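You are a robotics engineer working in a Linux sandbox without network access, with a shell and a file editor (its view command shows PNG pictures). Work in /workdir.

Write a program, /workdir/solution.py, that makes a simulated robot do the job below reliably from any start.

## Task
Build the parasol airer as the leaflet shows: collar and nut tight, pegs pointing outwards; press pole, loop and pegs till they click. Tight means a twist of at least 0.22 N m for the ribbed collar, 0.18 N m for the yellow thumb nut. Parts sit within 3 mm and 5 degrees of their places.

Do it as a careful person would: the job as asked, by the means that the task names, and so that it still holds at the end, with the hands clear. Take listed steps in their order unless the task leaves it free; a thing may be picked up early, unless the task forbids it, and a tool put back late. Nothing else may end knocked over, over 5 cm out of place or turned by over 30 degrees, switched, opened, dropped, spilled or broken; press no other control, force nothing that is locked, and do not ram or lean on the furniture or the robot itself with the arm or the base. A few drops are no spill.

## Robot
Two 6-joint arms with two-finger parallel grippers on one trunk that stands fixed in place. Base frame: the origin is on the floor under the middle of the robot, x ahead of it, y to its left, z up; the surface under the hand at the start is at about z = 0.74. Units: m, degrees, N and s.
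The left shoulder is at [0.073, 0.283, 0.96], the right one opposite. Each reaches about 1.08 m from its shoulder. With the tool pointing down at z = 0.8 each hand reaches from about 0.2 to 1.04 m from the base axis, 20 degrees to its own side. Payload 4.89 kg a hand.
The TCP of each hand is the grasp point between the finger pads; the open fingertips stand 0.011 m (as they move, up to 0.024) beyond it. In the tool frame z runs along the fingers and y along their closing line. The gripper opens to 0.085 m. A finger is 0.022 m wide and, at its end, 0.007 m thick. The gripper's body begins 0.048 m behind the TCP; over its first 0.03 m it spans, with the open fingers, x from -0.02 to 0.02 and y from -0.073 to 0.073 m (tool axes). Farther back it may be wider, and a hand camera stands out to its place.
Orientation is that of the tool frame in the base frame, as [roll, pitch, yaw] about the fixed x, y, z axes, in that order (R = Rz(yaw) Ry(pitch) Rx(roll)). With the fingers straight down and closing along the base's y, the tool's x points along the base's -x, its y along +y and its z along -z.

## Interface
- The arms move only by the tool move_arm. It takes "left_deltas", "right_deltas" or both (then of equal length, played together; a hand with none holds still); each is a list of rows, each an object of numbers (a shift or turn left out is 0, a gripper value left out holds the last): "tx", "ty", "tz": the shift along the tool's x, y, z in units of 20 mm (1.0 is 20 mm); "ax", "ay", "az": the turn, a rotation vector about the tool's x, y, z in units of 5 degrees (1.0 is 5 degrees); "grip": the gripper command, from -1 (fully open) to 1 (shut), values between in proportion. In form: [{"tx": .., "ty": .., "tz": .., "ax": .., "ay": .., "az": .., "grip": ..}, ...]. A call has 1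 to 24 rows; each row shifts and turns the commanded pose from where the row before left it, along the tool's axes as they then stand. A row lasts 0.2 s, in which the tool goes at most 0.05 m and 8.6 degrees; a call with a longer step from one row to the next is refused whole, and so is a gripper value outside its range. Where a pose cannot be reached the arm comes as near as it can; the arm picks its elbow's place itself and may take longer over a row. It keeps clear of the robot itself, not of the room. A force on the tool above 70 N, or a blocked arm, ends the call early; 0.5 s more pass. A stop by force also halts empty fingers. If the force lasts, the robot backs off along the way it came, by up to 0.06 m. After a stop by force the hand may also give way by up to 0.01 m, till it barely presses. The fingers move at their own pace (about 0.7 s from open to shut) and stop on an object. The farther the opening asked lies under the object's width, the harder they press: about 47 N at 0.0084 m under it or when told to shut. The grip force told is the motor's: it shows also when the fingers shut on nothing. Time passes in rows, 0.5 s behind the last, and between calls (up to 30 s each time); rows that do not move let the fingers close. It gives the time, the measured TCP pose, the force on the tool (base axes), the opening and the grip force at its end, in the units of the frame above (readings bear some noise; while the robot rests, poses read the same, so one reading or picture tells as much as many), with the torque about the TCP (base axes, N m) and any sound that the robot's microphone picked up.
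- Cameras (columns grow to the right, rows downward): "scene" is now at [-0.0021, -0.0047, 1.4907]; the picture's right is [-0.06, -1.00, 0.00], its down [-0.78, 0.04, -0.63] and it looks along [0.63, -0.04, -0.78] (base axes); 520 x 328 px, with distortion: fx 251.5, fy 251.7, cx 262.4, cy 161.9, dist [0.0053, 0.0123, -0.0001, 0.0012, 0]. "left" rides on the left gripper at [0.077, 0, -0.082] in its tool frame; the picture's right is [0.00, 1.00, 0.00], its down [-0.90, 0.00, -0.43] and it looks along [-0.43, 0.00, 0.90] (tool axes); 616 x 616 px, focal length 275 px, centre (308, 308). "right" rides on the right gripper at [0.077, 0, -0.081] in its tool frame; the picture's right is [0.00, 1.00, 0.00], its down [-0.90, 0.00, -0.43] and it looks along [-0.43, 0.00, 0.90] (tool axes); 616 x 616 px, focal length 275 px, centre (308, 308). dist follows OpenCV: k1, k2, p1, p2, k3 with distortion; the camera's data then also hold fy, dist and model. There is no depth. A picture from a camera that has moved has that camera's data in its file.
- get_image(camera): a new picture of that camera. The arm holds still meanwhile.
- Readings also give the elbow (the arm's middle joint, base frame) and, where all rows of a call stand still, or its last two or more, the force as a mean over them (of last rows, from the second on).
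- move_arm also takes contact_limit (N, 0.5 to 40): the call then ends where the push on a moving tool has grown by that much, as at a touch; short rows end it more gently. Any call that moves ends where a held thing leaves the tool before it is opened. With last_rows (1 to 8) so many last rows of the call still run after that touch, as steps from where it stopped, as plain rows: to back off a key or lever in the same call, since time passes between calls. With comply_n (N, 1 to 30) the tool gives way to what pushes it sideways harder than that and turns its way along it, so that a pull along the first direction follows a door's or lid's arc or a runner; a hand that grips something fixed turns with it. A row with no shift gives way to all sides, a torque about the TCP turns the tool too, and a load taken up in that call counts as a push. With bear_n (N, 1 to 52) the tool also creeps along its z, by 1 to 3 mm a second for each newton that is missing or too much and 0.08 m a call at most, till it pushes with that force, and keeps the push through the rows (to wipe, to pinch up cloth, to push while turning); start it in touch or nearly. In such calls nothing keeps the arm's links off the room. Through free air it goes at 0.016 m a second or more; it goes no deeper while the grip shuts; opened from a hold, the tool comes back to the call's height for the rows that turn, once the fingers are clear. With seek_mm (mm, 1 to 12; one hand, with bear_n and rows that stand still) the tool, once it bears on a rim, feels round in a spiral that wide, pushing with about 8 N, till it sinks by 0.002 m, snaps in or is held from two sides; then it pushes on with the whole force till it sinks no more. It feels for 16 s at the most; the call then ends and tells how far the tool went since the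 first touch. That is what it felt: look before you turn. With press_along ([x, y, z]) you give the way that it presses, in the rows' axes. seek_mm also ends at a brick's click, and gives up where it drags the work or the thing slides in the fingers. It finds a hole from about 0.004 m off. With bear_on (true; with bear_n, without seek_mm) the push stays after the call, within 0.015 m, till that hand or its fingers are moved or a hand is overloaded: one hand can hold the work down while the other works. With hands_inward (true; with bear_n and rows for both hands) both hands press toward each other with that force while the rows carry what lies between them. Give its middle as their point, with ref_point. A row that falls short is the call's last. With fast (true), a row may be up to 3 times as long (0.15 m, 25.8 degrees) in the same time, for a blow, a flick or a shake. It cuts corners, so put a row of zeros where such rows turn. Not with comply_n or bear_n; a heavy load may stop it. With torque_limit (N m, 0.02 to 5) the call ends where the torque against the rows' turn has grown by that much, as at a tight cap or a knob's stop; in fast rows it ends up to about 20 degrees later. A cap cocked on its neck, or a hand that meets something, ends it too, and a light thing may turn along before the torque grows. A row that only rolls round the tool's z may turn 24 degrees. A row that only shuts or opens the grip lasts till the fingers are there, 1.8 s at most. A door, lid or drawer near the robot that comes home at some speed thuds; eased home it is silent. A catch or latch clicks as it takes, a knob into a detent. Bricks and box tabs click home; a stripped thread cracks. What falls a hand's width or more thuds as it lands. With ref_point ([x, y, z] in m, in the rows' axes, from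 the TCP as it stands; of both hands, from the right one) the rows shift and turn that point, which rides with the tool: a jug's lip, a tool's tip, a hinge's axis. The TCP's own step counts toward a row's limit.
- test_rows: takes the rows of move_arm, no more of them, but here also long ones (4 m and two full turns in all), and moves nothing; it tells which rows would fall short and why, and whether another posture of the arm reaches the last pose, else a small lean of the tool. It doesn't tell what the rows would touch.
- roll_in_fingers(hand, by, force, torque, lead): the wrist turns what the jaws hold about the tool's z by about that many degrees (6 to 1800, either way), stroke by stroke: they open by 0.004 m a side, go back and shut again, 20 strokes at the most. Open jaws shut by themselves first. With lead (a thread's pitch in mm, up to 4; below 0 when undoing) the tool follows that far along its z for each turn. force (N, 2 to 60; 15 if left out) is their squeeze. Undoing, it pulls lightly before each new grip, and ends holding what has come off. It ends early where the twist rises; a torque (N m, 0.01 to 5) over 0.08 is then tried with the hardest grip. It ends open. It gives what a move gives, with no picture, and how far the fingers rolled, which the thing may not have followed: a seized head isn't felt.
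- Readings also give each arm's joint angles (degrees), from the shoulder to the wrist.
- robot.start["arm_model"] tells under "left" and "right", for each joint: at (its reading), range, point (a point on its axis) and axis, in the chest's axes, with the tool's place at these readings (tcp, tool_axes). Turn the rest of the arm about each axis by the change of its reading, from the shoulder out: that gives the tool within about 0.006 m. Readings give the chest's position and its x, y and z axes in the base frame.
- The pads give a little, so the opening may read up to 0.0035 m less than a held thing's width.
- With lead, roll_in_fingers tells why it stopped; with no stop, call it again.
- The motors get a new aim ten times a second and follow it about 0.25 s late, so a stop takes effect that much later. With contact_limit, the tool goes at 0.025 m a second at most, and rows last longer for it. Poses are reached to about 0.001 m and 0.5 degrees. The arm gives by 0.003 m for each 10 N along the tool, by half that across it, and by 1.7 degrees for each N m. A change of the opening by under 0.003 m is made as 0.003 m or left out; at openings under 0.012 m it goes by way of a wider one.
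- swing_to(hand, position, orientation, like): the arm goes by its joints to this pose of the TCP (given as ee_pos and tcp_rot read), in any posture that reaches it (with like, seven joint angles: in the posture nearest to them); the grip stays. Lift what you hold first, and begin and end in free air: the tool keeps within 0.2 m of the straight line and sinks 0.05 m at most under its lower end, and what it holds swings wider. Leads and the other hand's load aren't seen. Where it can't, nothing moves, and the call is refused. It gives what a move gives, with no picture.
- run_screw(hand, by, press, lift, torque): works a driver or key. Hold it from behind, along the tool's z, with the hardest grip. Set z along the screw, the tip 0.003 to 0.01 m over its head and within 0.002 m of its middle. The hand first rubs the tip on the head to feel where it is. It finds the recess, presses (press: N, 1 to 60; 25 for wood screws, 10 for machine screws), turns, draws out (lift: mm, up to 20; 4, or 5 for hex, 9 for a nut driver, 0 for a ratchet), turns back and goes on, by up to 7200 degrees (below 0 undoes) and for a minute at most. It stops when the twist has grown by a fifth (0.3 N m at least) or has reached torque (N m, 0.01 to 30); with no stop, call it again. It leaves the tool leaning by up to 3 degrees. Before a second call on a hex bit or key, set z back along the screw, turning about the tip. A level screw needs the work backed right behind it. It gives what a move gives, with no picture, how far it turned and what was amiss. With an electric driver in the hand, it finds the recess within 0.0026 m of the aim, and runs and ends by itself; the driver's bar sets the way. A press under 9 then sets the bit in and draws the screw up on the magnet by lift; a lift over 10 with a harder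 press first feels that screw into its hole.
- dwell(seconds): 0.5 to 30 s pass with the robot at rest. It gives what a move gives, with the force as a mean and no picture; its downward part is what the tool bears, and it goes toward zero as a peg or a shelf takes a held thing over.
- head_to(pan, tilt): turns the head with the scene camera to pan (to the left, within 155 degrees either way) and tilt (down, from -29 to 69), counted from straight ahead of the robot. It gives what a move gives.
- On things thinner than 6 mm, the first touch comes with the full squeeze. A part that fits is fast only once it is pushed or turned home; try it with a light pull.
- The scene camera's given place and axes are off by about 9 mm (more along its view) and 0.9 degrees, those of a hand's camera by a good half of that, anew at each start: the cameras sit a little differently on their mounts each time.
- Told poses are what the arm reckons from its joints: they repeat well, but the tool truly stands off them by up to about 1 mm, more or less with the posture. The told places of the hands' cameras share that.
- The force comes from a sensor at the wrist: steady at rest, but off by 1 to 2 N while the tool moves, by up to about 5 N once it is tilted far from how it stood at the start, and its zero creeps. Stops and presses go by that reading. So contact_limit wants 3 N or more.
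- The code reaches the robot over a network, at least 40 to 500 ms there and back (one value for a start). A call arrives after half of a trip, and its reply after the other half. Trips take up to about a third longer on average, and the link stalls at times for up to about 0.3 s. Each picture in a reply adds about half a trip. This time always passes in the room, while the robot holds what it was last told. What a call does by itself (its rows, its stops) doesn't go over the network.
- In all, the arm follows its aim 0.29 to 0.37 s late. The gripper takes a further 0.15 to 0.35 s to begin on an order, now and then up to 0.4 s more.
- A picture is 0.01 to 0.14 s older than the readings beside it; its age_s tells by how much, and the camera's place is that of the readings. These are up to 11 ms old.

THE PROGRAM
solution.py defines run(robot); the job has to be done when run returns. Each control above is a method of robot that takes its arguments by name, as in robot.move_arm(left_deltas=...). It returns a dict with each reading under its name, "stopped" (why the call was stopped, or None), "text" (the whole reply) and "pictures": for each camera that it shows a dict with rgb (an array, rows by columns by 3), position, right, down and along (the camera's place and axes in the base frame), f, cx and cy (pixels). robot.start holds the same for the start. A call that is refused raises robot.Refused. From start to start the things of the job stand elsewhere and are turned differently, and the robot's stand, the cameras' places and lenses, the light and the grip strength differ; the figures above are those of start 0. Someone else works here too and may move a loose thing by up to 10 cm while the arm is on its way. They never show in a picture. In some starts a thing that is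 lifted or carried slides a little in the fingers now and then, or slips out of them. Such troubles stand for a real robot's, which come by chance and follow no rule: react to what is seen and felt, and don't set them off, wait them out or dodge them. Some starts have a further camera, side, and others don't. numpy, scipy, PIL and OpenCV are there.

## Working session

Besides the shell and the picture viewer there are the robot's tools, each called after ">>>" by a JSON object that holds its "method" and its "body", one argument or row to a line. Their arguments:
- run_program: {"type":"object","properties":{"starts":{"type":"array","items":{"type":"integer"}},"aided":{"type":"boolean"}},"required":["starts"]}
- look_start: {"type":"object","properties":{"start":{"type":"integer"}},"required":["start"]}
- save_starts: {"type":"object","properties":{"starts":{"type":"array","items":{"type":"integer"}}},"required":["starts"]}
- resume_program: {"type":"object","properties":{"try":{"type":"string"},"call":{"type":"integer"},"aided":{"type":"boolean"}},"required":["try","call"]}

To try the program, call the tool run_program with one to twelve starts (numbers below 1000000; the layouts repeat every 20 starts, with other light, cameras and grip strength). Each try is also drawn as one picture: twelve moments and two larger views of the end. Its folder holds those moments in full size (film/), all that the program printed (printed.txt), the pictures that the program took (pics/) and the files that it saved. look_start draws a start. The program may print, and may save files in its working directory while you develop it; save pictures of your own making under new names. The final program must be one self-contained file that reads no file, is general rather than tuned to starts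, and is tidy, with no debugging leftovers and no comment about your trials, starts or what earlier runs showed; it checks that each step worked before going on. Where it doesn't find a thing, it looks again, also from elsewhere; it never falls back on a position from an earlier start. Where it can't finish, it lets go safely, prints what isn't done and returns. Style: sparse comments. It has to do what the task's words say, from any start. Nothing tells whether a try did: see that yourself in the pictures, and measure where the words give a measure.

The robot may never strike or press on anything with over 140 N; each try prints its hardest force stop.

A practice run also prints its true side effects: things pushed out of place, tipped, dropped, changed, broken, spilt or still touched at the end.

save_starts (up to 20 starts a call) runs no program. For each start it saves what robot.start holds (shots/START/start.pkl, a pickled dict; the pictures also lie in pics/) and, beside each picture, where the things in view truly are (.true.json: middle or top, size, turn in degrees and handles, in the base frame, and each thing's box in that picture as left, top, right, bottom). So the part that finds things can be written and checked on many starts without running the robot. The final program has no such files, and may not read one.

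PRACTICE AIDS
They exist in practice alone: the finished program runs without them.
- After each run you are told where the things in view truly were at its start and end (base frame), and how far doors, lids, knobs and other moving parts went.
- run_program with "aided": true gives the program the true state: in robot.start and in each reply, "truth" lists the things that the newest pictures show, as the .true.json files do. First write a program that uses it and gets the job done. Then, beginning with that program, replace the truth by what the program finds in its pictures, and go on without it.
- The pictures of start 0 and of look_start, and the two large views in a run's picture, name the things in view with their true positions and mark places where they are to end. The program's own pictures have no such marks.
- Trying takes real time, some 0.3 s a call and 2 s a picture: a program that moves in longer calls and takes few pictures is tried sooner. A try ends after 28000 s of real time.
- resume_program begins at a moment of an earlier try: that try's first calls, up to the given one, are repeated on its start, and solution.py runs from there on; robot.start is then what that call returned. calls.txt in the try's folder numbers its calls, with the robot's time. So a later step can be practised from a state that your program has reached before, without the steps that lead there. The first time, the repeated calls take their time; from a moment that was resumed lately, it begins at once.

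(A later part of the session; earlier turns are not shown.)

```bash
cd /workdir/dev; cat m1_geom.py m2_shape.py m3_parts.py
```

```text
"""Builds the parasol airer: finds each part with the hand cameras, regrips it if need be, fits it and checks it."""
import itertools

import cv2
import numpy as np
from scipy import ndimage
from scipy.spatial import ConvexHull, cKDTree
from scipy.spatial.transform import Rotation

MM = 0.001
X, Y, Z = np.eye(3)


# ---------------------------------------------------------------- poses (4 x 4 matrices)

def unit(v):
    v = np.asarray(v, float)
    return v / np.maximum(norm(v), 1e-12)[..., None]


def norm(v):
    return np.sqrt(np.square(v).sum(-1))


def cross(a, b):
    return np.array([a[1] * b[2] - a[2] * b[1], a[2] * b[0] - a[0] * b[2], a[0] * b[1] - a[1] * b[0]])


def frame(R=None, p=(0, 0, 0)):
    T = np.eye(4)
    if R is not None:
        T[:3, :3] = R
    T[:3, 3] = p
    return T


def shift(*p):
    return frame(None, np.ravel(p))


def rotvec(v):
    return cv2.Rodrigues(np.asarray(v, float))[0]


def turn(axis, degrees):
    return frame(rotvec(unit(axis) * np.radians(degrees)))


def inv(T):
    return frame(T[:3, :3].T, -T[:3, :3].T @ T[:3, 3])


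def apply(T, P):
    return np.asarray(P) @ T[:3, :3].T + T[:3, 3]


def log_rot(R):
    return Rotation.from_matrix(R[:3, :3]).as_rotvec()


def angle(a, b):
    return np.degrees(np.arccos(np.clip(np.sum(unit(a) * unit(b), -1), -1, 1)))


def apart(A, B):
    return norm(A[:3, 3] - B[:3, 3]), np.degrees(norm(log_rot(A[:3, :3].T @ B[:3, :3])))


def wrap(degrees, period=360):
    return (degrees + period / 2) % period - period / 2


def heading(v):
    return np.degrees(np.arctan2(v[1], v[0]))


def swing(a, b):
    """The shortest rotation that takes direction a to direction b."""
    axis = np.cross(unit(a), unit(b))
    return rotvec(unit(axis) * np.arctan2(norm(axis), unit(a) @ unit(b)))


def axes(z, y, p=(0, 0, 0)):
    z = unit(z)
    x = unit(np.cross(y, z))
    return frame(np.column_stack([x, np.cross(z, x), z]), p)


def pointing_down(p, yaw=0.0, lean=0.0):
    return shift(p) @ turn(Z, yaw) @ turn(Y, 180 - lean)


def about(T, point):
    return shift(point) @ T @ shift(-np.asarray(point))


# ---------------------------------------------------------------- the arms

class Kinematics:
    """Closed-form posture of one arm, elbow up, from the lengths in the robot's arm model."""

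    def __init__(self, model, chest):
        P = np.array(model['point'])
        across = np.array(model['axis'][1])
        flat = P - np.outer(P @ across, across)
        self.shoulder = P[0] + chest
        self.offset = (P[5] - P[0]) @ across
        self.upper, self.fore = norm(flat[3] - flat[1]), norm(flat[4] - flat[3])
        self.wrist = abs((P[6] - P[5]) @ np.array(model['axis'][5]))
        self.hand = abs((np.array(model['tcp']) - P[5]) @ np.array(model['axis'][6]))

    def solve(self, T):
        """Link points, wrist roll, wrist bend and wrist pitch at tool pose T; None if out of reach."""
        z = T[:3, 2]
        w = T[:3, 3] - self.hand * z
        d = w - self.shoulder
        r = np.hypot(d[0], d[1])
        if r < abs(self.offset) + 0.05:
            return None
        h = np.arctan2(d[1], d[0]) - np.arcsin(self.offset / r)
        ahead, across = np.array([np.cos(h), np.sin(h), 0]), np.array([-np.sin(h), np.cos(h), 0])
        u = unit(cross(z, across))
        p5 = w - self.wrist * u
        a, b = (p5 - self.shoulder) @ ahead, p5[2] - self.shoulder[2]
        reach = np.hypot(a, b)
        if not 0.17 < reach < self.upper + self.fore - 0.012:
            return None
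        rise = np.arctan2(b, a) + np.arccos((self.upper ** 2 + reach ** 2 - self.fore ** 2) / (2 * self.upper * reach))
        elbow = self.shoulder + self.upper * (np.cos(rise) * ahead + np.sin(rise) * Z)
        roll = np.degrees(np.arctan2(T[:3, 1] @ -u, T[:3, 1] @ cross(u, z)))
        return dict(elbow=elbow, p4=p5 - self.offset * across, p5=p5, w=w, roll=roll, bend=angle(z, across),
                    pitch=np.degrees(np.arctan2(u[2], u @ ahead)))

    def posture(self, T):
        """As solve, but None also near the ends of the wrist's ranges."""
        q = self.solve(T)
        return q if q and abs(q['roll']) < 168 and 20 < q['bend'] < 160 and abs(q['pitch']) < 115 else None

    def between(self, A, B):
        """The straight way from A to B as a function of its share, with its length and turn; the wrist rolls within its range."""
        tip = log_rot(swing(A[:3, 2], B[:3, 2]))
        spin = heading(((rotvec(tip) @ A[:3, :3]).T @ B[:3, :3])[:, 0])
        qa, qb = self.solve(A), self.solve(B)
        if qa and qb:
            spin += 360 * np.round((qa['roll'] - qb['roll'] - spin) / 360)

        def pose(s):
            return frame(rotvec(tip * s) @ A[:3, :3] @ rotvec(Z * np.radians(spin * s)), A[:3, 3] + s * (B[:3, 3] - A[:3, 3]))
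        return pose, norm(B[:3, 3] - A[:3, 3]), np.hypot(np.degrees(norm(tip)), spin)


def eased(steps):
    """Shares of a way that is so many full steps long, with a soft start and a softer end."""
    for n in itertools.count(1):
        k = np.arange(n)
        pace = np.minimum(np.minimum(0.45 * (k + 1), 0.12 * (n - k) ** 1.6), 1)
        if pace.sum() >= steps:
            return np.cumsum(pace) / pace.sum()


def rows_along(T, poses):
    rows = []
    for P in poses:
        D = inv(T) @ P
        rows.append(dict(zip(('tx', 'ty', 'tz', 'ax', 'ay', 'az'),
                             map(float, [*D[:3, 3] / 0.02, *np.degrees(log_rot(D)) / 5]))))
        T = P
    return rows
from m1_geom import *


# ---------------------------------------------------------------- shapes

def circle(r, n, phase=0.0):
    a = np.radians(phase) + 2 * np.pi * np.arange(n) / n
    return np.reshape(r, (-1, 1)) * np.column_stack([np.cos(a), np.sin(a)])


def hexagon(across_flats):
    return circle(across_flats / 3 ** 0.5, 6, 30)


def oblong(x0, x1, y0, y1):
    return np.array([[x0, y0], [x1, y0], [x1, y1], [x0, y1]], float)


def lifted(xy, z):
    return np.column_stack([xy, np.full(len(xy), z)])


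class Shape:
    """A union of convex solids, with samples of the edges that a camera sees on it. Built in mm, kept in m."""
    SIDES = 12

    def __init__(self, spacing=2.0, shrink=0.4):
        self.spacing, self.shrink = spacing, shrink * MM
        self.corners, self.planes = [], []
        self.edges, self.rounds, self.skin = [np.zeros((0, 13))], [np.zeros((0, 7))], [np.zeros((0, 6))]

    def outline(self, poly, z, up, T=np.eye(4), hole=False):
        for a, b in zip(poly, np.roll(poly, -1, 0)):
            out = unit([b[1] - a[1], a[0] - b[0], 0]) * (-1 if hole else 1)
            self.edge([*a, z], [*b, z], up * Z, out, T, hole)
        return self

    def edge(self, a, b, n1, n2, T, hole=False):
        a, b = apply(T, [a, b])
        n = max(1, round(norm(b - a) / self.spacing))
        P = a + np.outer((np.arange(n) + 0.5) / n, b - a)
        self.edges.append(np.column_stack([P * MM, np.tile([*unit(b - a), *T[:3, :3] @ n1, *T[:3, :3] @ n2, hole], (n, 1))]))

    def rim(self, r, z, up, T=np.eye(4), hole=False):
        n = max(12, round(6.3 * r / self.spacing))
        return self.outline(circle(r / np.cos(np.pi / n), n), z, up, T, hole)

    def solid(self, poly, z0, z1, T=np.eye(4)):
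        along = unit(np.roll(poly, -1, 0) - poly)
        N = np.vstack([lifted(along @ [[0, -1], [1, 0]], 0), Z, -Z]) @ T[:3, :3].T
        on = apply(T, np.vstack([lifted(poly, z0), [*poly[0], z1], [*poly[0], z0]])) * MM
        planes = np.column_stack([N, -np.sum(N * on, 1)])
        self.planes.append(planes[np.arange(self.SIDES + 2) % len(planes)])
        self.corners.append(apply(T, np.vstack([lifted(poly, z0), lifted(poly, z1)])) * MM)

        def ticks(a, b):
            return np.linspace(a, b, int(np.max(np.abs(b - a)) / self.spacing) + 2)
        for a, b, n in zip(poly, np.roll(poly, -1, 0), N):
            P = np.vstack([lifted(ticks(a, b)[:-1], z) for z in ticks(z0, z1)])
            self.skin.append(np.column_stack([apply(T, P) * MM, np.tile(n, (len(P), 1))]))
        grid = np.stack(np.meshgrid(*map(ticks, poly.min(0), poly.max(0))), -1).reshape(-1, 2)
        for z, n in ((z1, N[-2]), (z0, N[-1])):
            P = apply(T, lifted(grid, z)) * MM
            P = P[(P @ planes[:, :3].T + planes[:, 3]).max(1) < 1e-6]
            self.skin.append(np.column_stack([P, np.tile(n, (len(P), 1))]))
        return self

    def prism(self, poly, z0, z1, T=np.eye(4)):
        poly = np.array(poly, float)
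        poly = poly[ConvexHull(poly).vertices]
        N = lifted(unit(np.roll(poly, -1, 0) - poly) @ [[0, -1], [1, 0]], 0)
        for p, n1, n2 in zip(poly, np.roll(N, 1, 0), N):
            self.edge([*p, z0], [*p, z1], n1, n2, T)
        return self.solid(poly, z0, z1, T).outline(poly, z1, 1, T).outline(poly, z0, -1, T)

    def box(self, x0, x1, y0, y1, z0, z1, T=np.eye(4)):
        return self.prism(oblong(x0, x1, y0, y1), z0, z1, T)

    def flank(self, r, z0, z1, T=np.eye(4)):
        n = max(1, round((z1 - z0) / self.spacing))
        P = apply(T, np.outer(z0 + (z1 - z0) * (np.arange(n) + 0.5) / n, Z))
        self.rounds.append(np.column_stack([P * MM, np.tile([*T[:3, 2], r * MM], (n, 1))]))
        return self

    def rod(self, r, z0, z1, T=np.eye(4)):
        return self.solid(circle(r, self.SIDES), z0, z1, T).flank(r, z0, z1, T).rim(r, z1, 1, T).rim(r, z0, -1, T)

    def wall(self, r0, r1, z0, z1, n=12):
        inner, outer = circle(r0 / np.cos(np.pi / n), n), circle(r1, n)
        for k in range(n):
            self.solid(np.array([inner[k - 1], outer[k - 1], outer[k], inner[k]]), z0, z1)
        return self.rim(r0, z1, 1, hole=True).rim(r0, z0, -1, hole=True)

    def tube(self, r0, r1, z0, z1, n=12):
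        return self.wall(r0, r1, z0, z1, n).flank(r1, z0, z1).rim(r1, z1, 1).rim(r1, z0, -1)

    def done(self):
        self.planes = np.array(self.planes)
        self.centres = np.array([c.mean(0) for c in self.corners])
        self.radii = np.array([norm(c - c.mean(0)).max() for c in self.corners])
        self.edges, self.rounds, self.skin = map(np.vstack, (self.edges, self.rounds, self.skin))
        P, n1, n2 = self.edges[:, :3], self.edges[:, 6:9], self.edges[:, 9:12]
        bare = [self.distance(P + 0.6 * MM * a - 0.3 * MM * b) > 0 for a, b in ((n1, n2), (n2, n1))]
        self.edges = self.edges[np.where(self.edges[:, 12] > 0, bare[0] | bare[1], bare[0] & bare[1]), :12]
        self.skin = self.skin[self.distance(self.skin[:, :3] + 0.5 * MM * self.skin[:, 3:]) > 0]
        self.points = self.skin[:, :3]
        corners = np.vstack(self.corners)
        self.hull = corners[ConvexHull(corners).vertices]
        self.middle = (corners.min(0) + corners.max(0)) / 2
        self.radius = norm(corners - self.middle).max()
        return self

    def distance(self, P):
        """Signed distance of points from the shape; outside it is never too large."""
        flat = self.planes.reshape(-1, 4).astype(np.float32)
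        d = flat[:, :3] @ P.T.astype(np.float32) + flat[:, 3:]
        return d.reshape(*self.planes.shape[:2], -1).max(1).min(0)

    def hides(self, P, eye, shrink=0.4 * MM):
        """Whether the shape lies between each point and the eye (all in the shape's frame)."""
        hidden = np.zeros(len(P), bool)
        if not len(P):
            return hidden
        ray = P - eye
        to = self.centres - eye
        off = np.sum(to ** 2, 1)[:, None] - np.maximum(to @ unit(ray).T, 0) ** 2
        k, i = np.nonzero(off < self.radii[:, None] ** 2)
        planes = self.planes[k]
        start = (self.planes[..., :3] @ eye + self.planes[..., 3] + shrink)[k]
        rate = np.einsum('nsj,nj->ns', planes[..., :3], ray[i])
        t = -start / np.where(np.abs(rate) < 1e-12, 1e-12, rate)
        enter = np.where(rate <= -1e-12, t, 0).max(1)
        leave = np.where(rate > -1e-12, t, 1).min(1)
        hidden[i[enter < np.minimum(leave, 1)]] = True
        return hidden

    def contour(self, eye):
        """Edge points that face the eye, their directions, and the way out of the shape at those on its outline."""
        P, t, n1, n2 = np.split(self.edges, 4, 1)
        look = unit(eye - P)
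        f1, f2 = np.sum(n1 * look, 1), np.sum(n2 * look, 1)
        rim = (f1 > 0) != (f2 > 0)
        keep = rim | ((np.minimum(f1, f2) > 0.15) & (np.sum(n1 * n2, 1) < 0.7))
        c, axis, r = self.rounds[:, :3], self.rounds[:, 3:6], self.rounds[:, 6:]
        to = eye - c - np.sum((eye - c) * axis, 1, keepdims=True) * axis
        s = np.minimum(r / np.maximum(norm(to)[:, None], 1e-9), 1)
        side = np.cross(axis, unit(to)) * np.sqrt(1 - s * s)
        out = np.vstack([unit(to) * s + side, unit(to) * s - side])
        return (np.vstack([P[keep], np.tile(c, (2, 1)) + np.tile(r, (2, 1)) * out]), np.vstack([t[keep], axis, axis]),
                np.vstack([((n1 + n2) * rim[:, None])[keep], out]))
from m2_shape import *


# ---------------------------------------------------------------- the kit (mm; z is up when a part is fitted)

SIDEWAYS = frame(np.column_stack([Y, Z, X]))


def knob(r_hole, r, height, spacing):
    return Shape(spacing).tube(r_hole, r, 0, height).done()


def make_hub():
    s = Shape(1.8).rod(28.7, 0, 22.2).outline(hexagon(16.6), 22.2, 1, hole=True).outline(hexagon(16.6), 0, -1, hole=True)
    for k in range(6):
        s.outline(oblong(13.8, 24.7, -3.8, 3.8), 22.2, 1, turn(Z, 60 * k), hole=True)
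    return s.done()


def make_loop():
    s = Shape(1.5).rod(8.7, 0, 15).rim(4.6, 0, -1, hole=True)
    for k in range(16):
        T = shift(0, 0, 29.5) @ turn(Y, 22.5 * k) @ shift(14.4, 0, 0)
        s.solid(circle(2.9, 8), -3.2, 3.2, T).flank(2.9, -2.4, 2.4, T)
    return s.done()


def make_arm():
    tip = shift(108, 0, 0)
    s = Shape().box(-5, 108, -5, 5, 0, 11.5).rod(7, 0, 11.5, tip).rod(3, 11.5, 21, tip)
    return s.prism([(-5, 0), (5, 0), (5, -15.5), (3.6, -17), (-3.6, -17), (-5, -15.5)], -3.5, 3.5, turn(X, 90)).done()


def make_peg():
    s = Shape().rod(6.8, 0, 12).rim(3.2, 12, 1, hole=True).rim(3.2, 0, -1, hole=True)
    s.box(4, 22.5, -3.9, 3.9, 2.8, 12).box(18.8, 21.2, -1.2, 1.2, -33, 2.8)
    for side in (1, -1):
        for leg in ([(15, -5.8), (12.4, -5.3), (0.5, -42), (7.2, -36)],
                    [(0.5, -42), (7.2, -36), (7.2, -52.4), (2.7, -63), (0.5, -63)]):
            s.prism(np.array(leg) * [side, 1], 13.7, 26.3, SIDEWAYS)
    return s.done()


def make_racks():
    """What is fixed on the board, about the middle of the foot."""
    s = Shape(3)
    for x in (-30.8, -9, 67.6):
        s.box(x, x + 10, 162, 371.4, 0, 18.8)
    s.box(-105.7, -93.8, 145.4, 384, 62, 71.2).box(-105.7, -93.8, 145.4, 153, 0, 62).box(-105.7, -93.8, 376.4, 384, 0, 62)
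    for k in range(6):
        s.rod(2.9, 71.2, 83.6, shift(-99.7, 169.6 + 38 * k, 0))
    for y, x in itertools.product((-14, 66), (-187, -152)):
        s.solid(oblong(x, x + 9, y, y + 10), 0, 20)
    s.rod(2.8, 0, 10, shift(-75, -168, 0))
    s.rod(25, 0, 10, shift(-100, -345, 0)).rod(20, 10, 14, shift(-100, -345, 0))
    s.rod(15, 0, 7.5, shift(-168, -250, 0)).rod(3.2, 7.5, 15, shift(-168, -250, 0))
    return s.done()


SHAPES = dict(
    foot=Shape(2).rod(73.6, 0, 17).rod(20.4, 17, 47.4).outline(hexagon(16), 47.4, 1, turn(Z, 30), hole=True).done(),
    dish=Shape(3).tube(67.6, 71.2, 0, 19, 24).wall(21.6, 68.5, 0, 4).done(),
    gasket=knob(21.6, 28.7, 4.7, 2),
    collar=knob(21.6, 28.7, 15.8, 2),
    pole=Shape(2.5).prism(hexagon(16), 0, 160).rod(13.2, 130.3, 136.3).rod(3.6, 160, 205.3).done(),
    hub=make_hub(),
    arm=make_arm(),
    disc=Shape().rod(28.5, 0, 8.8).rim(4.5, 8.8, 1, hole=True).rim(4.5, 0, -1, hole=True).done(),
    nut=Shape(1.5).rod(14.3, 0, 14).rim(4, 14, 1, hole=True).rim(4, 0, -1, hole=True).done(),
    loop=make_loop(),
    peg=make_peg(),
    racks=make_racks(),
    leaflet=Shape(5).box(0, 3, -210, 210, 0, 310, turn(Y, 28.5)).solid(oblong(0, 130, -210, 210), 0, 2).done(),
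    board=Shape(6).box(-203.4, 123.6, -388.3, 388.3, -9, 0).done(),
)
BOARD_EDGE = Shape(3).outline(oblong(-203.4, 123.6, -388.3, 388.3), 0, 1).edges
BOARD_EDGE = np.vstack(BOARD_EDGE)[:, :3]


# ---------------------------------------------------------------- the gripper

OPEN = 0.085
GRIPPERS = {}


def fingertip(gap):
    """How far the fingertips stand beyond the tool point at this opening."""
    return np.sqrt(0.0575 ** 2 - (0.037 - (0.0854 - gap) / 2) ** 2) - 0.033


def gripper(gap):
    key = round(gap / MM)
    if key not in GRIPPERS:
        g, tip = key / 2, fingertip(key * MM) / MM
        crank = np.arcsin(37 / 57.5) - np.arcsin((g - 5.7) / 57.5) - 0.13
        y, z = 30.6 + 31.8 * np.cos(crank), -83 + 31.8 * np.sin(crank)
        s = Shape(5, -0.8)
        for side in (1, -1):
            for half, poly in ((11, oblong(g, g + 6.6, tip - 37.5, tip)),
                               (9.5, [(g + 6, tip - 5), (g + 11.5, tip - 6), (g + 13.5, tip - 38), (g + 6, tip - 38)]),
                               (16, [(g + 1, tip - 38), (g + 14, tip - 37), (g + 28, tip - 47), (g + 28, tip - 55), (g, tip - 48)]),
                               (20, [(g, tip - 46), (g + 29, tip - 50), (y + 8, z + 3), (y + 5, z - 7), (6, -80)])):
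                s.prism(np.array(poly) * [side, 1], -half, half, SIDEWAYS)
        s.prism([(-18, -48), (18, -48), (41, -80), (41, -104), (-41, -104), (-41, -80)], -20, 20, SIDEWAYS)
        s.rod(41, -170, -100).box(-62, -30, -22, 22, -130, -84)
        GRIPPERS[key] = s.done()
    return GRIPPERS[key]


def pad_edges(gap):
    """The edges that a hand's own camera sees on its open finger pads."""
    s, g = Shape(0.7).solid(oblong(-1, 1, -1, 1), -1, 1), gap / MM / 2
    for a, b in (((-10.65, g, -22), (-10.65, g, 6)), ((-7, g, 12.1), (7, g, 12.1)), ((11, g + 1.5, 8.9), (11, g + 5.5, 8.9)),
                 ((11, g + 1.45, -22), (11, g + 1.45, 7)), ((11, g + 2, -25.05), (11, g + 5.5, -25.05))):
        for side in (1, -1):
            s.edge(np.array(a) * [1, side, 1], np.array(b) * [1, side, 1], X, -X, np.eye(4))
    return s.done()


CAMERA_HOUSING = Shape(6).box(35, 104, -23, 23, -125, -70).done()
```

```bash
cd /workdir/dev; cat m4_see.py m5_find.py
```

```text
from m3_parts import *


# ---------------------------------------------------------------- pictures

class Thing:
    grasps = None

    def __init__(self, kind, pose, shape=None):
        self.kind, self.pose, self.shape = kind, pose, shape or SHAPES[kind]
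        self.support, self.seen = 0.0, 0

    @property
    def middle(self):
        return apply(self.pose, self.shape.middle)

    def at(self, pose):
        return Thing(self.kind, pose, self.shape)

    def distance(self, P):
        return self.shape.distance(apply(inv(self.pose), P))


def ramp(v, low, high):
    return np.clip((v - low) / (high - low), 0, 1)


def camera_axes(picture):
    u, _, vt = np.linalg.svd(np.column_stack([picture['right'], picture['down'], picture['along']]))
    return u @ vt


class View:
    """A picture, the pose that it was taken from, and the robot's own parts that stood in it."""

    def __init__(self, picture, pose, blockers=()):
        self.rgb, self.f = np.ascontiguousarray(picture['rgb']), picture['f']
        self.centre = np.array([picture['cx'], picture['cy']]) - 0.5
        self.pose, self.blockers = pose, list(blockers)
        self.maps, self.grey = {}, None

    @property
    def eye(self):
        return self.pose[:3, 3]

    def project(self, P):
        q = (P - self.eye) @ self.pose[:3, :3]
        return q[..., :2] / np.maximum(q[..., 2:], 0.005) * self.f + self.centre

    def rays(self, uv):
        return unit(lifted((uv - self.centre) / self.f, 1)) @ self.pose[:3, :3].T

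    def shows(self, P, blockers=()):
        uv = self.project(P)
        seen = np.all((uv > 4) & (uv < np.array(self.rgb.shape[1::-1]) - 5), 1) & ((P - self.eye) @ self.pose[:3, 2] > 0.03)
        if not seen.any():
            return seen
        middle = P[seen].mean(0)
        spread, ray = norm(P[seen] - middle).max(), middle - self.eye
        for thing in [*self.blockers, *blockers]:
            to = thing.middle - self.eye
            if norm(to - np.clip(to @ ray / (ray @ ray), 0, 1) * ray) < thing.shape.radius + spread:
                back = inv(thing.pose)
                seen[seen] = ~thing.shape.hides(apply(back, P[seen]), apply(back, self.eye), thing.shape.shrink)
        return seen

    def covered(self, things, grow=1):
        mask = np.zeros(self.rgb.shape[:2], np.uint8)
        for thing in things:
            for corners in thing.shape.corners:
                P = apply(thing.pose, corners)
                if np.max((P - self.eye) @ self.pose[:3, 2]) > 0.01:
                    cv2.fillConvexPoly(mask, cv2.convexHull(np.int32(np.clip(self.project(P), -9000, 9000) + 0.5)), 1)
        return cv2.dilate(mask, np.ones((2 * grow + 1,) * 2, np.uint8)) > 0

    def onto(self, image, z, x0, y0, size, cell, border=0):
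        """The image as it falls on a level plane; rows run along x, columns along y."""
        R = self.pose[:3, :3].T
        K = np.array([[self.f, 0, self.centre[0]], [0, self.f, self.centre[1]], [0, 0, 1]])
        H = K @ np.column_stack([R[:, 1] * cell, R[:, 0] * cell, R @ ([x0, y0, z] - self.eye)])
        return cv2.warpPerspective(image, H, size[::-1], flags=cv2.INTER_LINEAR | cv2.WARP_INVERSE_MAP, borderValue=border)


def sample(image, uv):
    uv = uv.astype(np.float32)
    return cv2.remap(image, uv[..., 0], uv[..., 1], cv2.INTER_LINEAR, borderMode=cv2.BORDER_REPLICATE).astype(np.float32)


# ---------------------------------------------------------------- fitting shapes to edges

STEP = 0.7


def probe(view, thing, blockers, spread, pivot, limit, near=np.inf):
    """Edge strength across the thing's outline in a view, and how each sample moves with the thing's pose."""
    eye = apply(inv(thing.pose), view.eye)
    P, along, out = thing.shape.contour(eye)
    keep = np.flatnonzero(norm(apply(thing.pose, P) - pivot) < near)
    keep = keep[view.shows(apply(thing.pose, P[keep]), blockers)]
    stride = len(keep) // (2 * limit) + 1
    keep = keep[::stride]
    keep = keep[~thing.shape.hides(P[keep], eye)]
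    R = thing.pose[:3, :3].T
    P, along, out = apply(thing.pose, P[keep]), along[keep] @ R, out[keep] @ R
    uv = view.project(P)
    d = view.project(P + 1e-4 * along) - uv
    depth = (P - view.eye) @ view.pose[:3, 2]
    weight = np.minimum(norm(d) * depth / (1e-4 * view.f), 1) * np.where(norm(out) > 0, 1, 0.4) * stride
    d = unit(d)
    n = d @ [[0, 1], [-1, 0]]
    n *= np.where(np.sum((view.project(P + 1e-4 * out) - uv) * n, 1) < 0, -1, 1)[:, None]
    G = np.column_stack([n * view.f, -np.sum(n * (uv - view.centre), 1)]) @ view.pose[:3, :3].T / depth[:, None]
    J = np.column_stack([G, np.cross(P - pivot, G)]) @ spread
    return view, uv, n, d, J, weight, norm(out) > 0


def edge_peaks(probed, half, colour):
    view, uv, n, d, _, _, outline = probed
    line = uv[:, None] + n[:, None] * (STEP * np.arange(-half - 2, half + 3))[:, None]
    a, b, c = (sample(view.rgb, line + k * d[:, None]) for k in (-1.2, 0, 1.2))
    mean = (a + b + c) / 3
    across = norm(mean[:, 2:] - mean[:, :-2])
    lo, mid, hi = across[:, :-2], across[:, 1:-1], across[:, 2:]
    clean = np.maximum(mid - 0.6 * norm(c - a)[:, 2:-2] - 3, 0)
    strength = clean / (clean + 14) * ((mid > lo) & (mid >= hi))
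    if colour:
        inside = sample(colour_map(view, colour), line[:, 2:-2] - 1.6 * n[:, None]) / 255
        strength *= np.where(outline[:, None], 0.3 + 0.7 * inside, 1)
    place = STEP * (np.arange(-half, half + 1) + 0.5 * np.clip((lo - hi) / np.minimum(lo - 2 * mid + hi, -1e-6), -1, 1))
    return strength, place


def slack(mm, degrees, basis=np.eye(4)):
    """A pose's uncertainty: shifts and turns, each one number or three along the axes of basis."""
    return np.kron(np.eye(2), basis[:3, :3]) * np.r_[np.ones(3) * mm * MM, np.radians(np.ones(3) * degrees)]


def fit(views, thing, spread, blockers=(), colour=None, pivot=None, searches=2, limit=250, near=np.inf):
    """The thing, moved within its uncertainty until its edges (those near the pivot) lie on those in the views."""
    pivot = thing.middle if pivot is None else pivot
    random = np.random.default_rng(0)
    x, width, found = np.zeros(6), np.ones(6), thing.at(thing.pose)

    def moved(x):
        v = spread @ x
        return thing.at(shift(v[:3]) @ about(frame(rotvec(v[3:])), pivot) @ thing.pose)

    for stage in range(searches + 2):
        probes = [probe(v, found, blockers, spread, pivot + spread[:3] @ x, limit, near) for v in views]
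        probes = [p for p in probes if len(p[1]) > 3]
        if not probes:
            return thing.at(thing.pose)
        J, weight = (np.concatenate([p[k] for p in probes]) for k in (4, 5))
        doubt = np.sqrt(np.mean(np.sum((J * width) ** 2, 1)))
        half = int(np.clip(2.6 * doubt / STEP, 5, 60)) if stage < searches else 4
        strength, place = map(np.vstack, zip(*(edge_peaks(p, half, colour) for p in probes)))
        if stage < searches:
            few = slice(None, None, len(J) // 300 + 1)
            x, width = x + shake(strength[few], J[few] / STEP, weight[few], x, width, random), width * 0.4
        else:
            dx = np.zeros(6)
            for scale in (1.4, 0.9, 0.6):
                miss = place - (J @ dx)[:, None]
                best = np.arange(len(J)), np.argmax(strength / (1 + (miss / scale) ** 2), 1)
                w = weight * strength[best] / (1 + (miss[best] / scale) ** 2) ** 2 * min(1, 150 / weight.sum())
                dx += np.linalg.solve(J.T @ (J * w[:, None]) + np.eye(6), J.T @ (w * miss[best]) - x - dx)
            x = x + dx
        found = moved(x)
    found.seen = weight.sum()
    found.support = np.sum(weight * strength[best] * np.exp(-0.5 * (miss[best] / 0.8) ** 2)) / found.seen
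    return found


def shake(strength, J, weight, x, width, random):
    """A random search for the small change of pose that puts most samples on edges."""
    half = strength.shape[1] // 2
    mean, cov = np.zeros(6), np.diag(width)
    start = np.arange(len(J))[:, None] * strength.shape[1]
    for _ in range(5):
        blur = np.clip(0.7 * np.sqrt(np.mean(np.sum((J @ cov) ** 2, 1))), 1.5, 6)
        span = np.arange(-int(blur), int(blur) + 1)
        soft = ndimage.grey_dilation(strength, structure=-0.8 * (span[None] / blur) ** 2) * weight[:, None]
        tries = mean + np.vstack([np.zeros(6), random.standard_normal((250, 6)) @ cov.T])
        at = np.clip(J @ tries.T + half + 0.5, 0, 2 * half).astype(int)
        score = soft.ravel()[start + at].sum(0) / weight.sum() - 0.003 * np.sum((tries + x) ** 2, 1)
        order = np.argsort(-score)[:16]
        mean = tries[order[:4]].mean(0)
        cov = np.linalg.cholesky(np.cov(tries[order].T) + 0.08 * cov @ cov.T)
    return tries[order[0]]


def place_on_fingers(picture, mount, pads):
    """The camera's mount, shifted so that the finger pads lie where the picture shows them."""
    view = View(picture, mount)
    tries = [fit([view], pads.at(shift(k * 8 * MM * mount[:3, 2])), slack((4, 4, 5), 0.01, mount), searches=3) for k in (-1, 0, 1)]
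    return inv(max(tries, key=lambda t: t.support).pose) @ mount


def calibrate(views, own, pads, fixtures):
    """The change of a camera's mount and the move of the fixtures that make all its views agree; own is in tool axes."""
    poses, centre = [v.pose for v in (own, *views)], fixtures[0].pose[:3, 3]
    x, prior = np.zeros(10), np.eye(10) * 0.01 ** -2
    for scale in (4, 3, 2, 1.5, 1, 1, 0.7, 0.7, None):
        change, move = frame(rotvec(x[3:6]), x[:3]), shift(x[6:9]) @ about(frame(rotvec(Z * x[9])), centre)
        for view, pose in zip((own, *views), poses):
            view.pose = pose @ change
        if scale is None:
            return change, move
        H, g, things = prior.copy(), -prior @ x, [t.at(move @ t.pose) for t in fixtures]
        for view, thing in [(own, pads), *itertools.product(views, things)]:
            fixed = view is not own
            probed = probe(view, thing, [t for t in things if fixed and t is not thing], np.eye(6), view.eye, 600)
            if len(probed[1]) > 3:
                strength, place = edge_peaks(probed, int(3 * scale) + 3, None)
                best = np.arange(len(place)), np.argmax(strength / (1 + (place / scale) ** 2), 1)
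                w = probed[5] * strength[best] / (1 + (place[best] / scale) ** 2) ** 2 * (1 if fixed else 12)
                (G, spin), R = np.split(probed[4], 2, 1), view.pose[:3, :3]
                J = np.column_stack([-G @ R, -spin @ R, G * fixed, (spin + np.cross(view.eye - centre, G))[:, 2] * fixed])
                H, g = H + J.T @ (J * w[:, None]), g + J.T @ (w * place[best])
        x += np.linalg.solve(H, g)


# ---------------------------------------------------------------- colours

def grey_of(view, board):
    """The colour of the grey board in this picture."""
    P = apply(board.pose, board.shape.points[board.shape.skin[:, 5] > 0.9])
    P = P[view.shows(P)]
    if len(P) > 200:
        pixels = sample(view.rgb, view.project(P)[None])[0]
        level = pixels.mean(1)
        pixels = pixels[(np.ptp(pixels, axis=1) < 0.45 * level) & (level > 60) & (level < 225) & (pixels[:, 0] < 1.15 * pixels[:, 2])]
        if len(pixels) > 100:
            return np.median(pixels, 0)
    return np.array([150.0, 152.0, 160.0])


def colour_map(view, colour):
    """How surely each pixel has this colour, from 0 to 255."""
    if colour not in view.maps:
        raw = cv2.GaussianBlur(view.rgb, (0, 0), 0.6).astype(np.float32)
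        gain = np.float32(1 / view.grey)
        clipped = ramp(raw.min(2, keepdims=True), 215, 250)
        r, g, b = cv2.split(raw * (gain * (1 - clipped) + gain.mean() * clipped))
        level = (r + g + b) / 3
        scale = np.maximum(level, 0.45)
        pink = ramp(((r + b) / 2 - g) / scale, 0.015, 0.06) * ramp((r - g) / scale, 0.02, 0.08) * ramp(level, 0.2, 0.3)
        pale = ramp(-np.abs((r - b) / scale - 0.06), -0.24, -0.15) * (1 - pink)
        if colour == 'pink':
            sure = pink
        elif colour == 'blue':
            sure = ramp((b - r) / scale, 0.13, 0.25) * ramp((g - r) / scale, 0.05, 0.15)
        elif colour == 'yellow':
            sure = ramp((g - b) / scale - np.maximum(r - g, 0) / scale, 0.22, 0.4)
        elif colour == 'black':
            sure = ramp(-level, -0.5, -0.35)
        elif colour == 'white':
            ground = cv2.blur(cv2.morphologyEx(cv2.blur(level, (3, 3)), cv2.MORPH_OPEN, np.ones((27, 27), np.uint8)), (9, 9))
            sure = pale * ramp(level / np.clip(ground, 0.62, 1.1), 1.1, 1.3)
        else:
            ground = cv2.medianBlur(np.uint8(np.clip(level * 100, 0, 255)), 61) / np.float32(100)
            sure = pale * ramp(np.abs(level / np.maximum(ground, 0.5) - 1), 0.08, 0.25)
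        view.maps[colour] = np.uint8(255 * sure)
    return view.maps[colour]
from m4_see import *


# ---------------------------------------------------------------- finding loose parts

COLOURS = dict(dish='blue', hub='blue', disc='blue', gasket='black', collar='white', loop='white', arm='white',
               nut='yellow', peg='pink', pole='metal')
TINTS = ('blue', 'yellow', 'pink')
ROUND = ('dish', 'gasket', 'collar', 'disc', 'nut')


class Volume:
    """How well the views agree that each cell of a box has a colour; -1 where something known fills it."""
    CELL = 2 * MM

    def __init__(self, views, colour, low, high, known, floor):
        self.low, size = low, tuple(np.ceil((high - low) / self.CELL).astype(int))
        images = []
        for view in views:
            yes = colour_map(view, colour)
            unsure = colour_map(view, 'white' if colour in TINTS else 'pink')
            image = np.dstack([yes, 255 - np.maximum(yes, np.uint8(0.8 * unsure))])
            image[view.covered([*view.blockers, *known])] = 0
            images.append(image)
        self.value = np.zeros(size, np.float32)
        for k in range(size[2]):
            yes, no = sum(view.onto(image, low[2] + k * self.CELL, *low[:2], size[:2], self.CELL).astype(np.float32)
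                          for view, image in zip(views, images)).transpose(2, 0, 1) / 255
            self.value[..., k] = (yes + 0.25) / (yes + 3 * no + 0.7)
        self.value[..., low[2] + self.CELL * np.arange(size[2]) < floor - 2 * MM] = -1
        for thing in known:
            skin = thing.shape.skin
            P = np.vstack([skin[:, :3] - depth * MM * skin[:, 3:] for depth in (2, 4, 6)])
            self.value.flat[self.index(apply(thing.pose, P[thing.shape.distance(P) < -1.5 * MM]))] = -1
        self.value[[0, -1]] = self.value[:, [0, -1]] = self.value[..., -1] = 0

    def index(self, P):
        cells = ((P - np.float32(self.low)) / np.float32(self.CELL) + 0.5).astype(np.int32)
        return np.ravel_multi_index((cells[..., 0], cells[..., 1], cells[..., 2]), self.value.shape, mode='clip')

    def at(self, P):
        return self.value.ravel()[self.index(P)]


def resting(shape):
    """The ways that a shape lies on a level top, as poses over the origin, and how likely each is."""
    hull, centre, faces = ConvexHull(shape.hull), shape.points.mean(0), {}
    for corners, plane in zip(shape.hull[hull.simplices], hull.equations):
        faces.setdefault(tuple(np.round(plane, 4)), []).append(corners)
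    poses, odds = [], []
    for plane, triangles in faces.items():
        R = swing(plane[:3], -Z)
        base = ConvexHull(((np.vstack(triangles) - centre) @ R.T)[:, :2], qhull_options='QJ')
        if base.equations[:, 2].max() < 1.5 * MM:
            poses.append(frame(R, -R @ centre - Z * (np.dot(plane[:3], centre) + plane[3])))
            odds.append(base.volume)
    return np.array(poses), np.array(odds) / sum(odds)


def guesses(volume, kind, level, random, count):
    """Poses in which the part fills the coloured cells and has none about it, best first."""
    shape = SHAPES[kind]
    seeds = np.argwhere(volume.value > 0.72) * volume.CELL + volume.low
    if len(seeds) < 8:
        return []
    skin = np.float32(shape.skin[random.choice(len(shape.skin), 110, replace=False)])
    P, N = skin[:, :3] - np.float32(shape.middle), skin[:, 3:]
    around = shape.distance(skin[:, :3] + 4.5 * MM * N) > 3 * MM
    both = np.vstack([P - np.float32(0.5 * MM) * N, (P + np.float32(4.5 * MM) * N)[around]])

    def score(R, p):
        up = R[:, 2] @ N.T
        value = volume.at(both @ R.transpose(0, 2, 1) + p[:, None])
        on, off = value[:, :len(P)], np.maximum(value[:, len(P):], 0)
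        w = np.clip(up, 0, 1) ** 2 + (0.35 if COLOURS[kind] in TINTS else 0.01)
        sides = (up[:, around] > -0.5) * (1.3 - np.abs(up[:, around]))
        return (on * w).sum(1) / w.sum(1) - 0.6 * (off * sides).sum(1) / sides.sum(1) + 2 * np.minimum(on, 0).mean(1)

    n = 16000
    rests, odds = resting(shape)
    rest = rests[random.choice(len(rests), n, p=odds)]
    R = Rotation.from_rotvec(np.outer(random.uniform(-np.pi, np.pi, n), Z)).as_matrix() @ rest[:, :3, :3]
    R[:n // 4] = Rotation.random(n // 4, random).as_matrix()
    p = seeds[random.integers(len(seeds), size=n)] - np.einsum('nij,nj->ni', R, P[random.integers(len(P), size=n)])
    p[n // 2:, 2] = level + apply(np.eye(4), rest[n // 2:, :3, :3] @ shape.middle + rest[n // 2:, :3, 3])[:, 2]
    R, p = np.float32(R), np.float32(p)
    best = np.concatenate([score(R[k:k + 2000], p[k:k + 2000]) for k in range(0, n, 2000)])
    for keep, step in ((2000, 4), (900, 3), (400, 2), (200, 1)):
        order = fairly(best, p)[:keep]
        R, p, best = R[order], p[order], best[order]
        for _ in range(14):
            some = random.random((keep, 6)) < 0.5
            change = random.standard_normal((keep, 6)) * some * step * MM
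            spin = change[:, 3:] / np.maximum(np.sqrt(np.sum(P.var(0)) - P.var(0)), 8 * MM)
            R2, p2 = np.float32(R @ Rotation.from_rotvec(spin).as_matrix()), np.float32(p + change[:, :3])
            new = score(R2, p2)
            better = new > best
            R[better], p[better], best[better] = R2[better], p2[better], new[better]
    found = []
    for k in fairly(best, p):
        thing = Thing(kind, frame(Rotation.from_matrix(R[k]).as_matrix(), p[k]) @ shift(-shape.middle))
        thing.fill = best[k]
        if best[k] > 0.15 and len(found) < count and all(unlike(thing, other) > 2.2 * MM for other in found):
            found.append(thing)
    return found


def fairly(score, p):
    """An order by score in which a crowded place does not push the other places out."""
    order = np.argsort(-score)
    place = np.unique(np.floor(p[order, :2] / 0.03) @ [1, 1000], return_inverse=True)[1]
    by_place = np.argsort(place, kind='stable')
    rank = np.empty(len(order))
    rank[by_place] = np.arange(len(order)) - np.searchsorted(place[by_place], place[by_place])
    return order[np.argsort(0.06 * np.log1p(rank) - score[order])]


def unlike(a, b):
    """How far a's outer corners lie from b's body, in the mean of the worse half."""
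    gaps = np.maximum(b.distance(apply(a.pose, a.shape.points[::len(a.shape.points) // 60])), 0)
    return np.sort(gaps)[-15:].mean()


def overlap(a, b):
    if norm(a.middle - b.middle) > a.shape.radius + b.shape.radius:
        return 0
    skin = a.shape.skin[::len(a.shape.skin) // 200]
    return np.mean(b.distance(apply(a.pose, skin[:, :3] - 1.2 * MM * skin[:, 3:])) < -0.3 * MM)


def judge(views, thing, blockers):
    """Rates a fitted thing by its edges and by the colour of the faces that show."""
    skin = thing.shape.skin[::len(thing.shape.skin) // 120]
    P, N = apply(thing.pose, skin[:, :3]), skin[:, 3:] @ thing.pose[:3, :3].T
    colour, values = COLOURS[thing.kind], [np.zeros(1)]
    for view in views:
        seen = (np.sum(N * unit(view.eye - P), 1) > 0.25) & (N[:, 2] > (-1 if colour in TINTS else 0.5))
        seen[seen] = view.shows(P[seen] + MM * N[seen], [*blockers, thing])
        if seen.any():
            uv = view.project(P[seen])[None]
            value = sample(colour_map(view, colour), uv)
            values.append(np.maximum(value, 0.6 * sample(colour_map(view, 'white'), uv) * (colour in TINTS))[0] / 255)
    thing.tint = 0.8 if colour == 'metal' else np.concatenate(values).mean()
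    thing.merit = thing.support * thing.seen / (thing.seen + 25) * (0.35 + 0.65 * thing.tint)
    return thing


def settle(views, thing, blockers, mm=2.5, degrees=8, searches=2, limit=120):
    """A loose part fitted to the views from a rough pose."""
    size = np.ptp(thing.shape.hull, axis=0)
    turns = np.minimum(degrees, degrees * 0.05 / np.sqrt(size @ size - size ** 2))
    colour = COLOURS[thing.kind] if COLOURS[thing.kind] == 'pink' else None
    return judge(views, fit(views, thing, slack(mm, turns, thing.pose), blockers, colour, searches=searches, limit=limit), blockers)


def look_alikes(kind):
    """Changes of pose that leave a part's outline much as it is."""
    if kind == 'arm':
        return [about(turn(Z, end) @ turn(X, roll), (0.055, 0, 0.00575)) for end in (0, 180) for roll in (0, 90, 180, 270)]
    if kind == 'peg':
        return [about(turn(Z, roll), (0.02, 0, 0)) for roll in (0, 35, -35, 90, 180, 270)]
    if kind == 'loop':
        return [about(turn(Y, spin), (0, 0, 0.0295)) for spin in range(0, 360, 40)]
    if kind == 'pole':
        return [about(turn(X, end), SHAPES[kind].middle) @ turn(Z, roll) for end in (0, 180) for roll in (0, 20, 40)]
    return [turn(Z, spin) for spin in ((0, 20, 40) if kind == 'hub' else (0,))]


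def polish(views, thing, others, level):
    """The best of a part's look-alike poses."""
    def worth(t):
        sunk = max(0, level - 10.5 * MM - apply(t.pose, t.shape.hull)[:, 2].min()) / MM
        return t.seen * (t.support - 0.15) * (0.35 + 0.65 * t.tint) * (1 - 0.02 * sunk - 3 * max([overlap(t, o) for o in others]))
    wide = (5, 1.2, 1.2) if thing.kind == 'arm' else 2
    for _ in range(2):
        tries = [settle(views, thing.at(thing.pose @ T), others, wide, 7, limit=400) for T in look_alikes(thing.kind)]
        thing = max(tries, key=worth)
        if thing is tries[0]:
            break
    return thing


def racked(kind, board):
    """The poses that the racks hold parts of a kind in."""
    places = dict(arm=[shift(-0.015, 0.177 + 0.037 * k, 0.0188) for k in range(6)],
                  peg=[shift(-0.0997, 0.1696 + 0.038 * k, 0.0714) @ turn(Z, 180) for k in range(6)],
                  pole=[shift(-0.165, 0.1, 0.02) @ turn(X, 90) @ turn(Z, 30)],
                  gasket=[shift(-0.1, -0.345, 0.01)], disc=[shift(-0.168, -0.25, 0.0075)])
    return [Thing(kind, board.pose @ T) for T in places.get(kind, [])]


def find(views, kind, count, low, high, known, board):
    """Up to count parts of a kind in the box from low to high."""
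    random, found = np.random.default_rng(len(known)), []
    level = board.pose[2, 3]
    for attempt in range(5):
        others, before = known + found, len(found)
        if attempt == 0:
            fits = [settle(views, t, others, 1, 3) for t in racked(kind, board) if np.all((low < t.middle) & (t.middle < high))]
            fits = [t for t in fits if t.merit > 0.3 and t.tint > 0.55]
        else:
            volume = Volume(views, COLOURS[kind], low, high, others, level - 9 * MM)
            fits = [settle(views, g, others) for g in guesses(volume, kind, level, random, 6 + 4 * (count - len(found)))]
        for thing in sorted(fits, key=lambda t: -t.merit):
            if thing.merit > 0.2 and len(found) < count and all(overlap(thing, t) < 0.12 for t in known + found):
                thing = polish(views, thing, known + found, level) if attempt else thing
                if thing.merit > 0.27 and all(overlap(thing, t) < 0.06 for t in known + found):
                    found.append(thing)
        if len(found) == count or (len(found) == before and attempt > 1):
            break
    return found


def find_board(view, level):
    """The board's rough pose from a wide picture: a grey oblong on the wooden top, with the white foot on it."""
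    cell, low, size = 5 * MM, (0.1, -0.9), (230, 360)
    r, g, b = cv2.split(view.onto(view.rgb, level, *low, size, cell).astype(np.float32))
    bright = (r + g + b) / 3 + 1
    wood = ramp((r - b) / bright, 0.15, 0.35)
    grey, white = (1 - wood) * ramp(bright, 40, 80), (1 - wood) * ramp(bright - cv2.blur(bright, (45, 45)), 10, 50)
    xy = lifted((np.indices((181, 181)).reshape(2, -1).T - 90) * cell, -4 * MM)
    best = (-np.inf, None)
    for yaw in range(-15, 16, 3):
        P = apply(turn(Z, -yaw), xy)
        out, far = SHAPES['board'].distance(P), norm(P[:, :2])
        total = 0
        for image, plus, minus in ((grey - wood, out < 0, (out > 0) & (out < 0.03)), (0.6 * white, far < 0.065, (far > 0.09) & (far < 0.11))):
            kernel = np.float32(plus / plus.sum() - minus / minus.sum()).reshape(181, 181)
            total = total + cv2.filter2D(image, -1, kernel, borderType=cv2.BORDER_CONSTANT)
        at = np.unravel_index(np.argmax(total), size)
        best = max(best, (total[at], shift(*np.array(at) * cell + low, level) @ turn(Z, yaw)), key=lambda pair: pair[0])
    return best


def find_leaflet(views, board, known):
    starts = [Thing('leaflet', board.pose @ shift(0.185, y, -0.008)) for y in np.linspace(-0.15, 0.15, 7)]
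    fits = [fit(views, t, slack((22, 22, 0.1), (0.01, 0.01, 6)), known, pivot=t.pose[:3, 3], searches=3, limit=80) for t in starts]
    best = max(fits, key=lambda t: t.support)
    return fit(views, best, slack((8, 8, 0.1), (0.01, 0.01, 2)), known, pivot=best.pose[:3, 3], limit=150)
```

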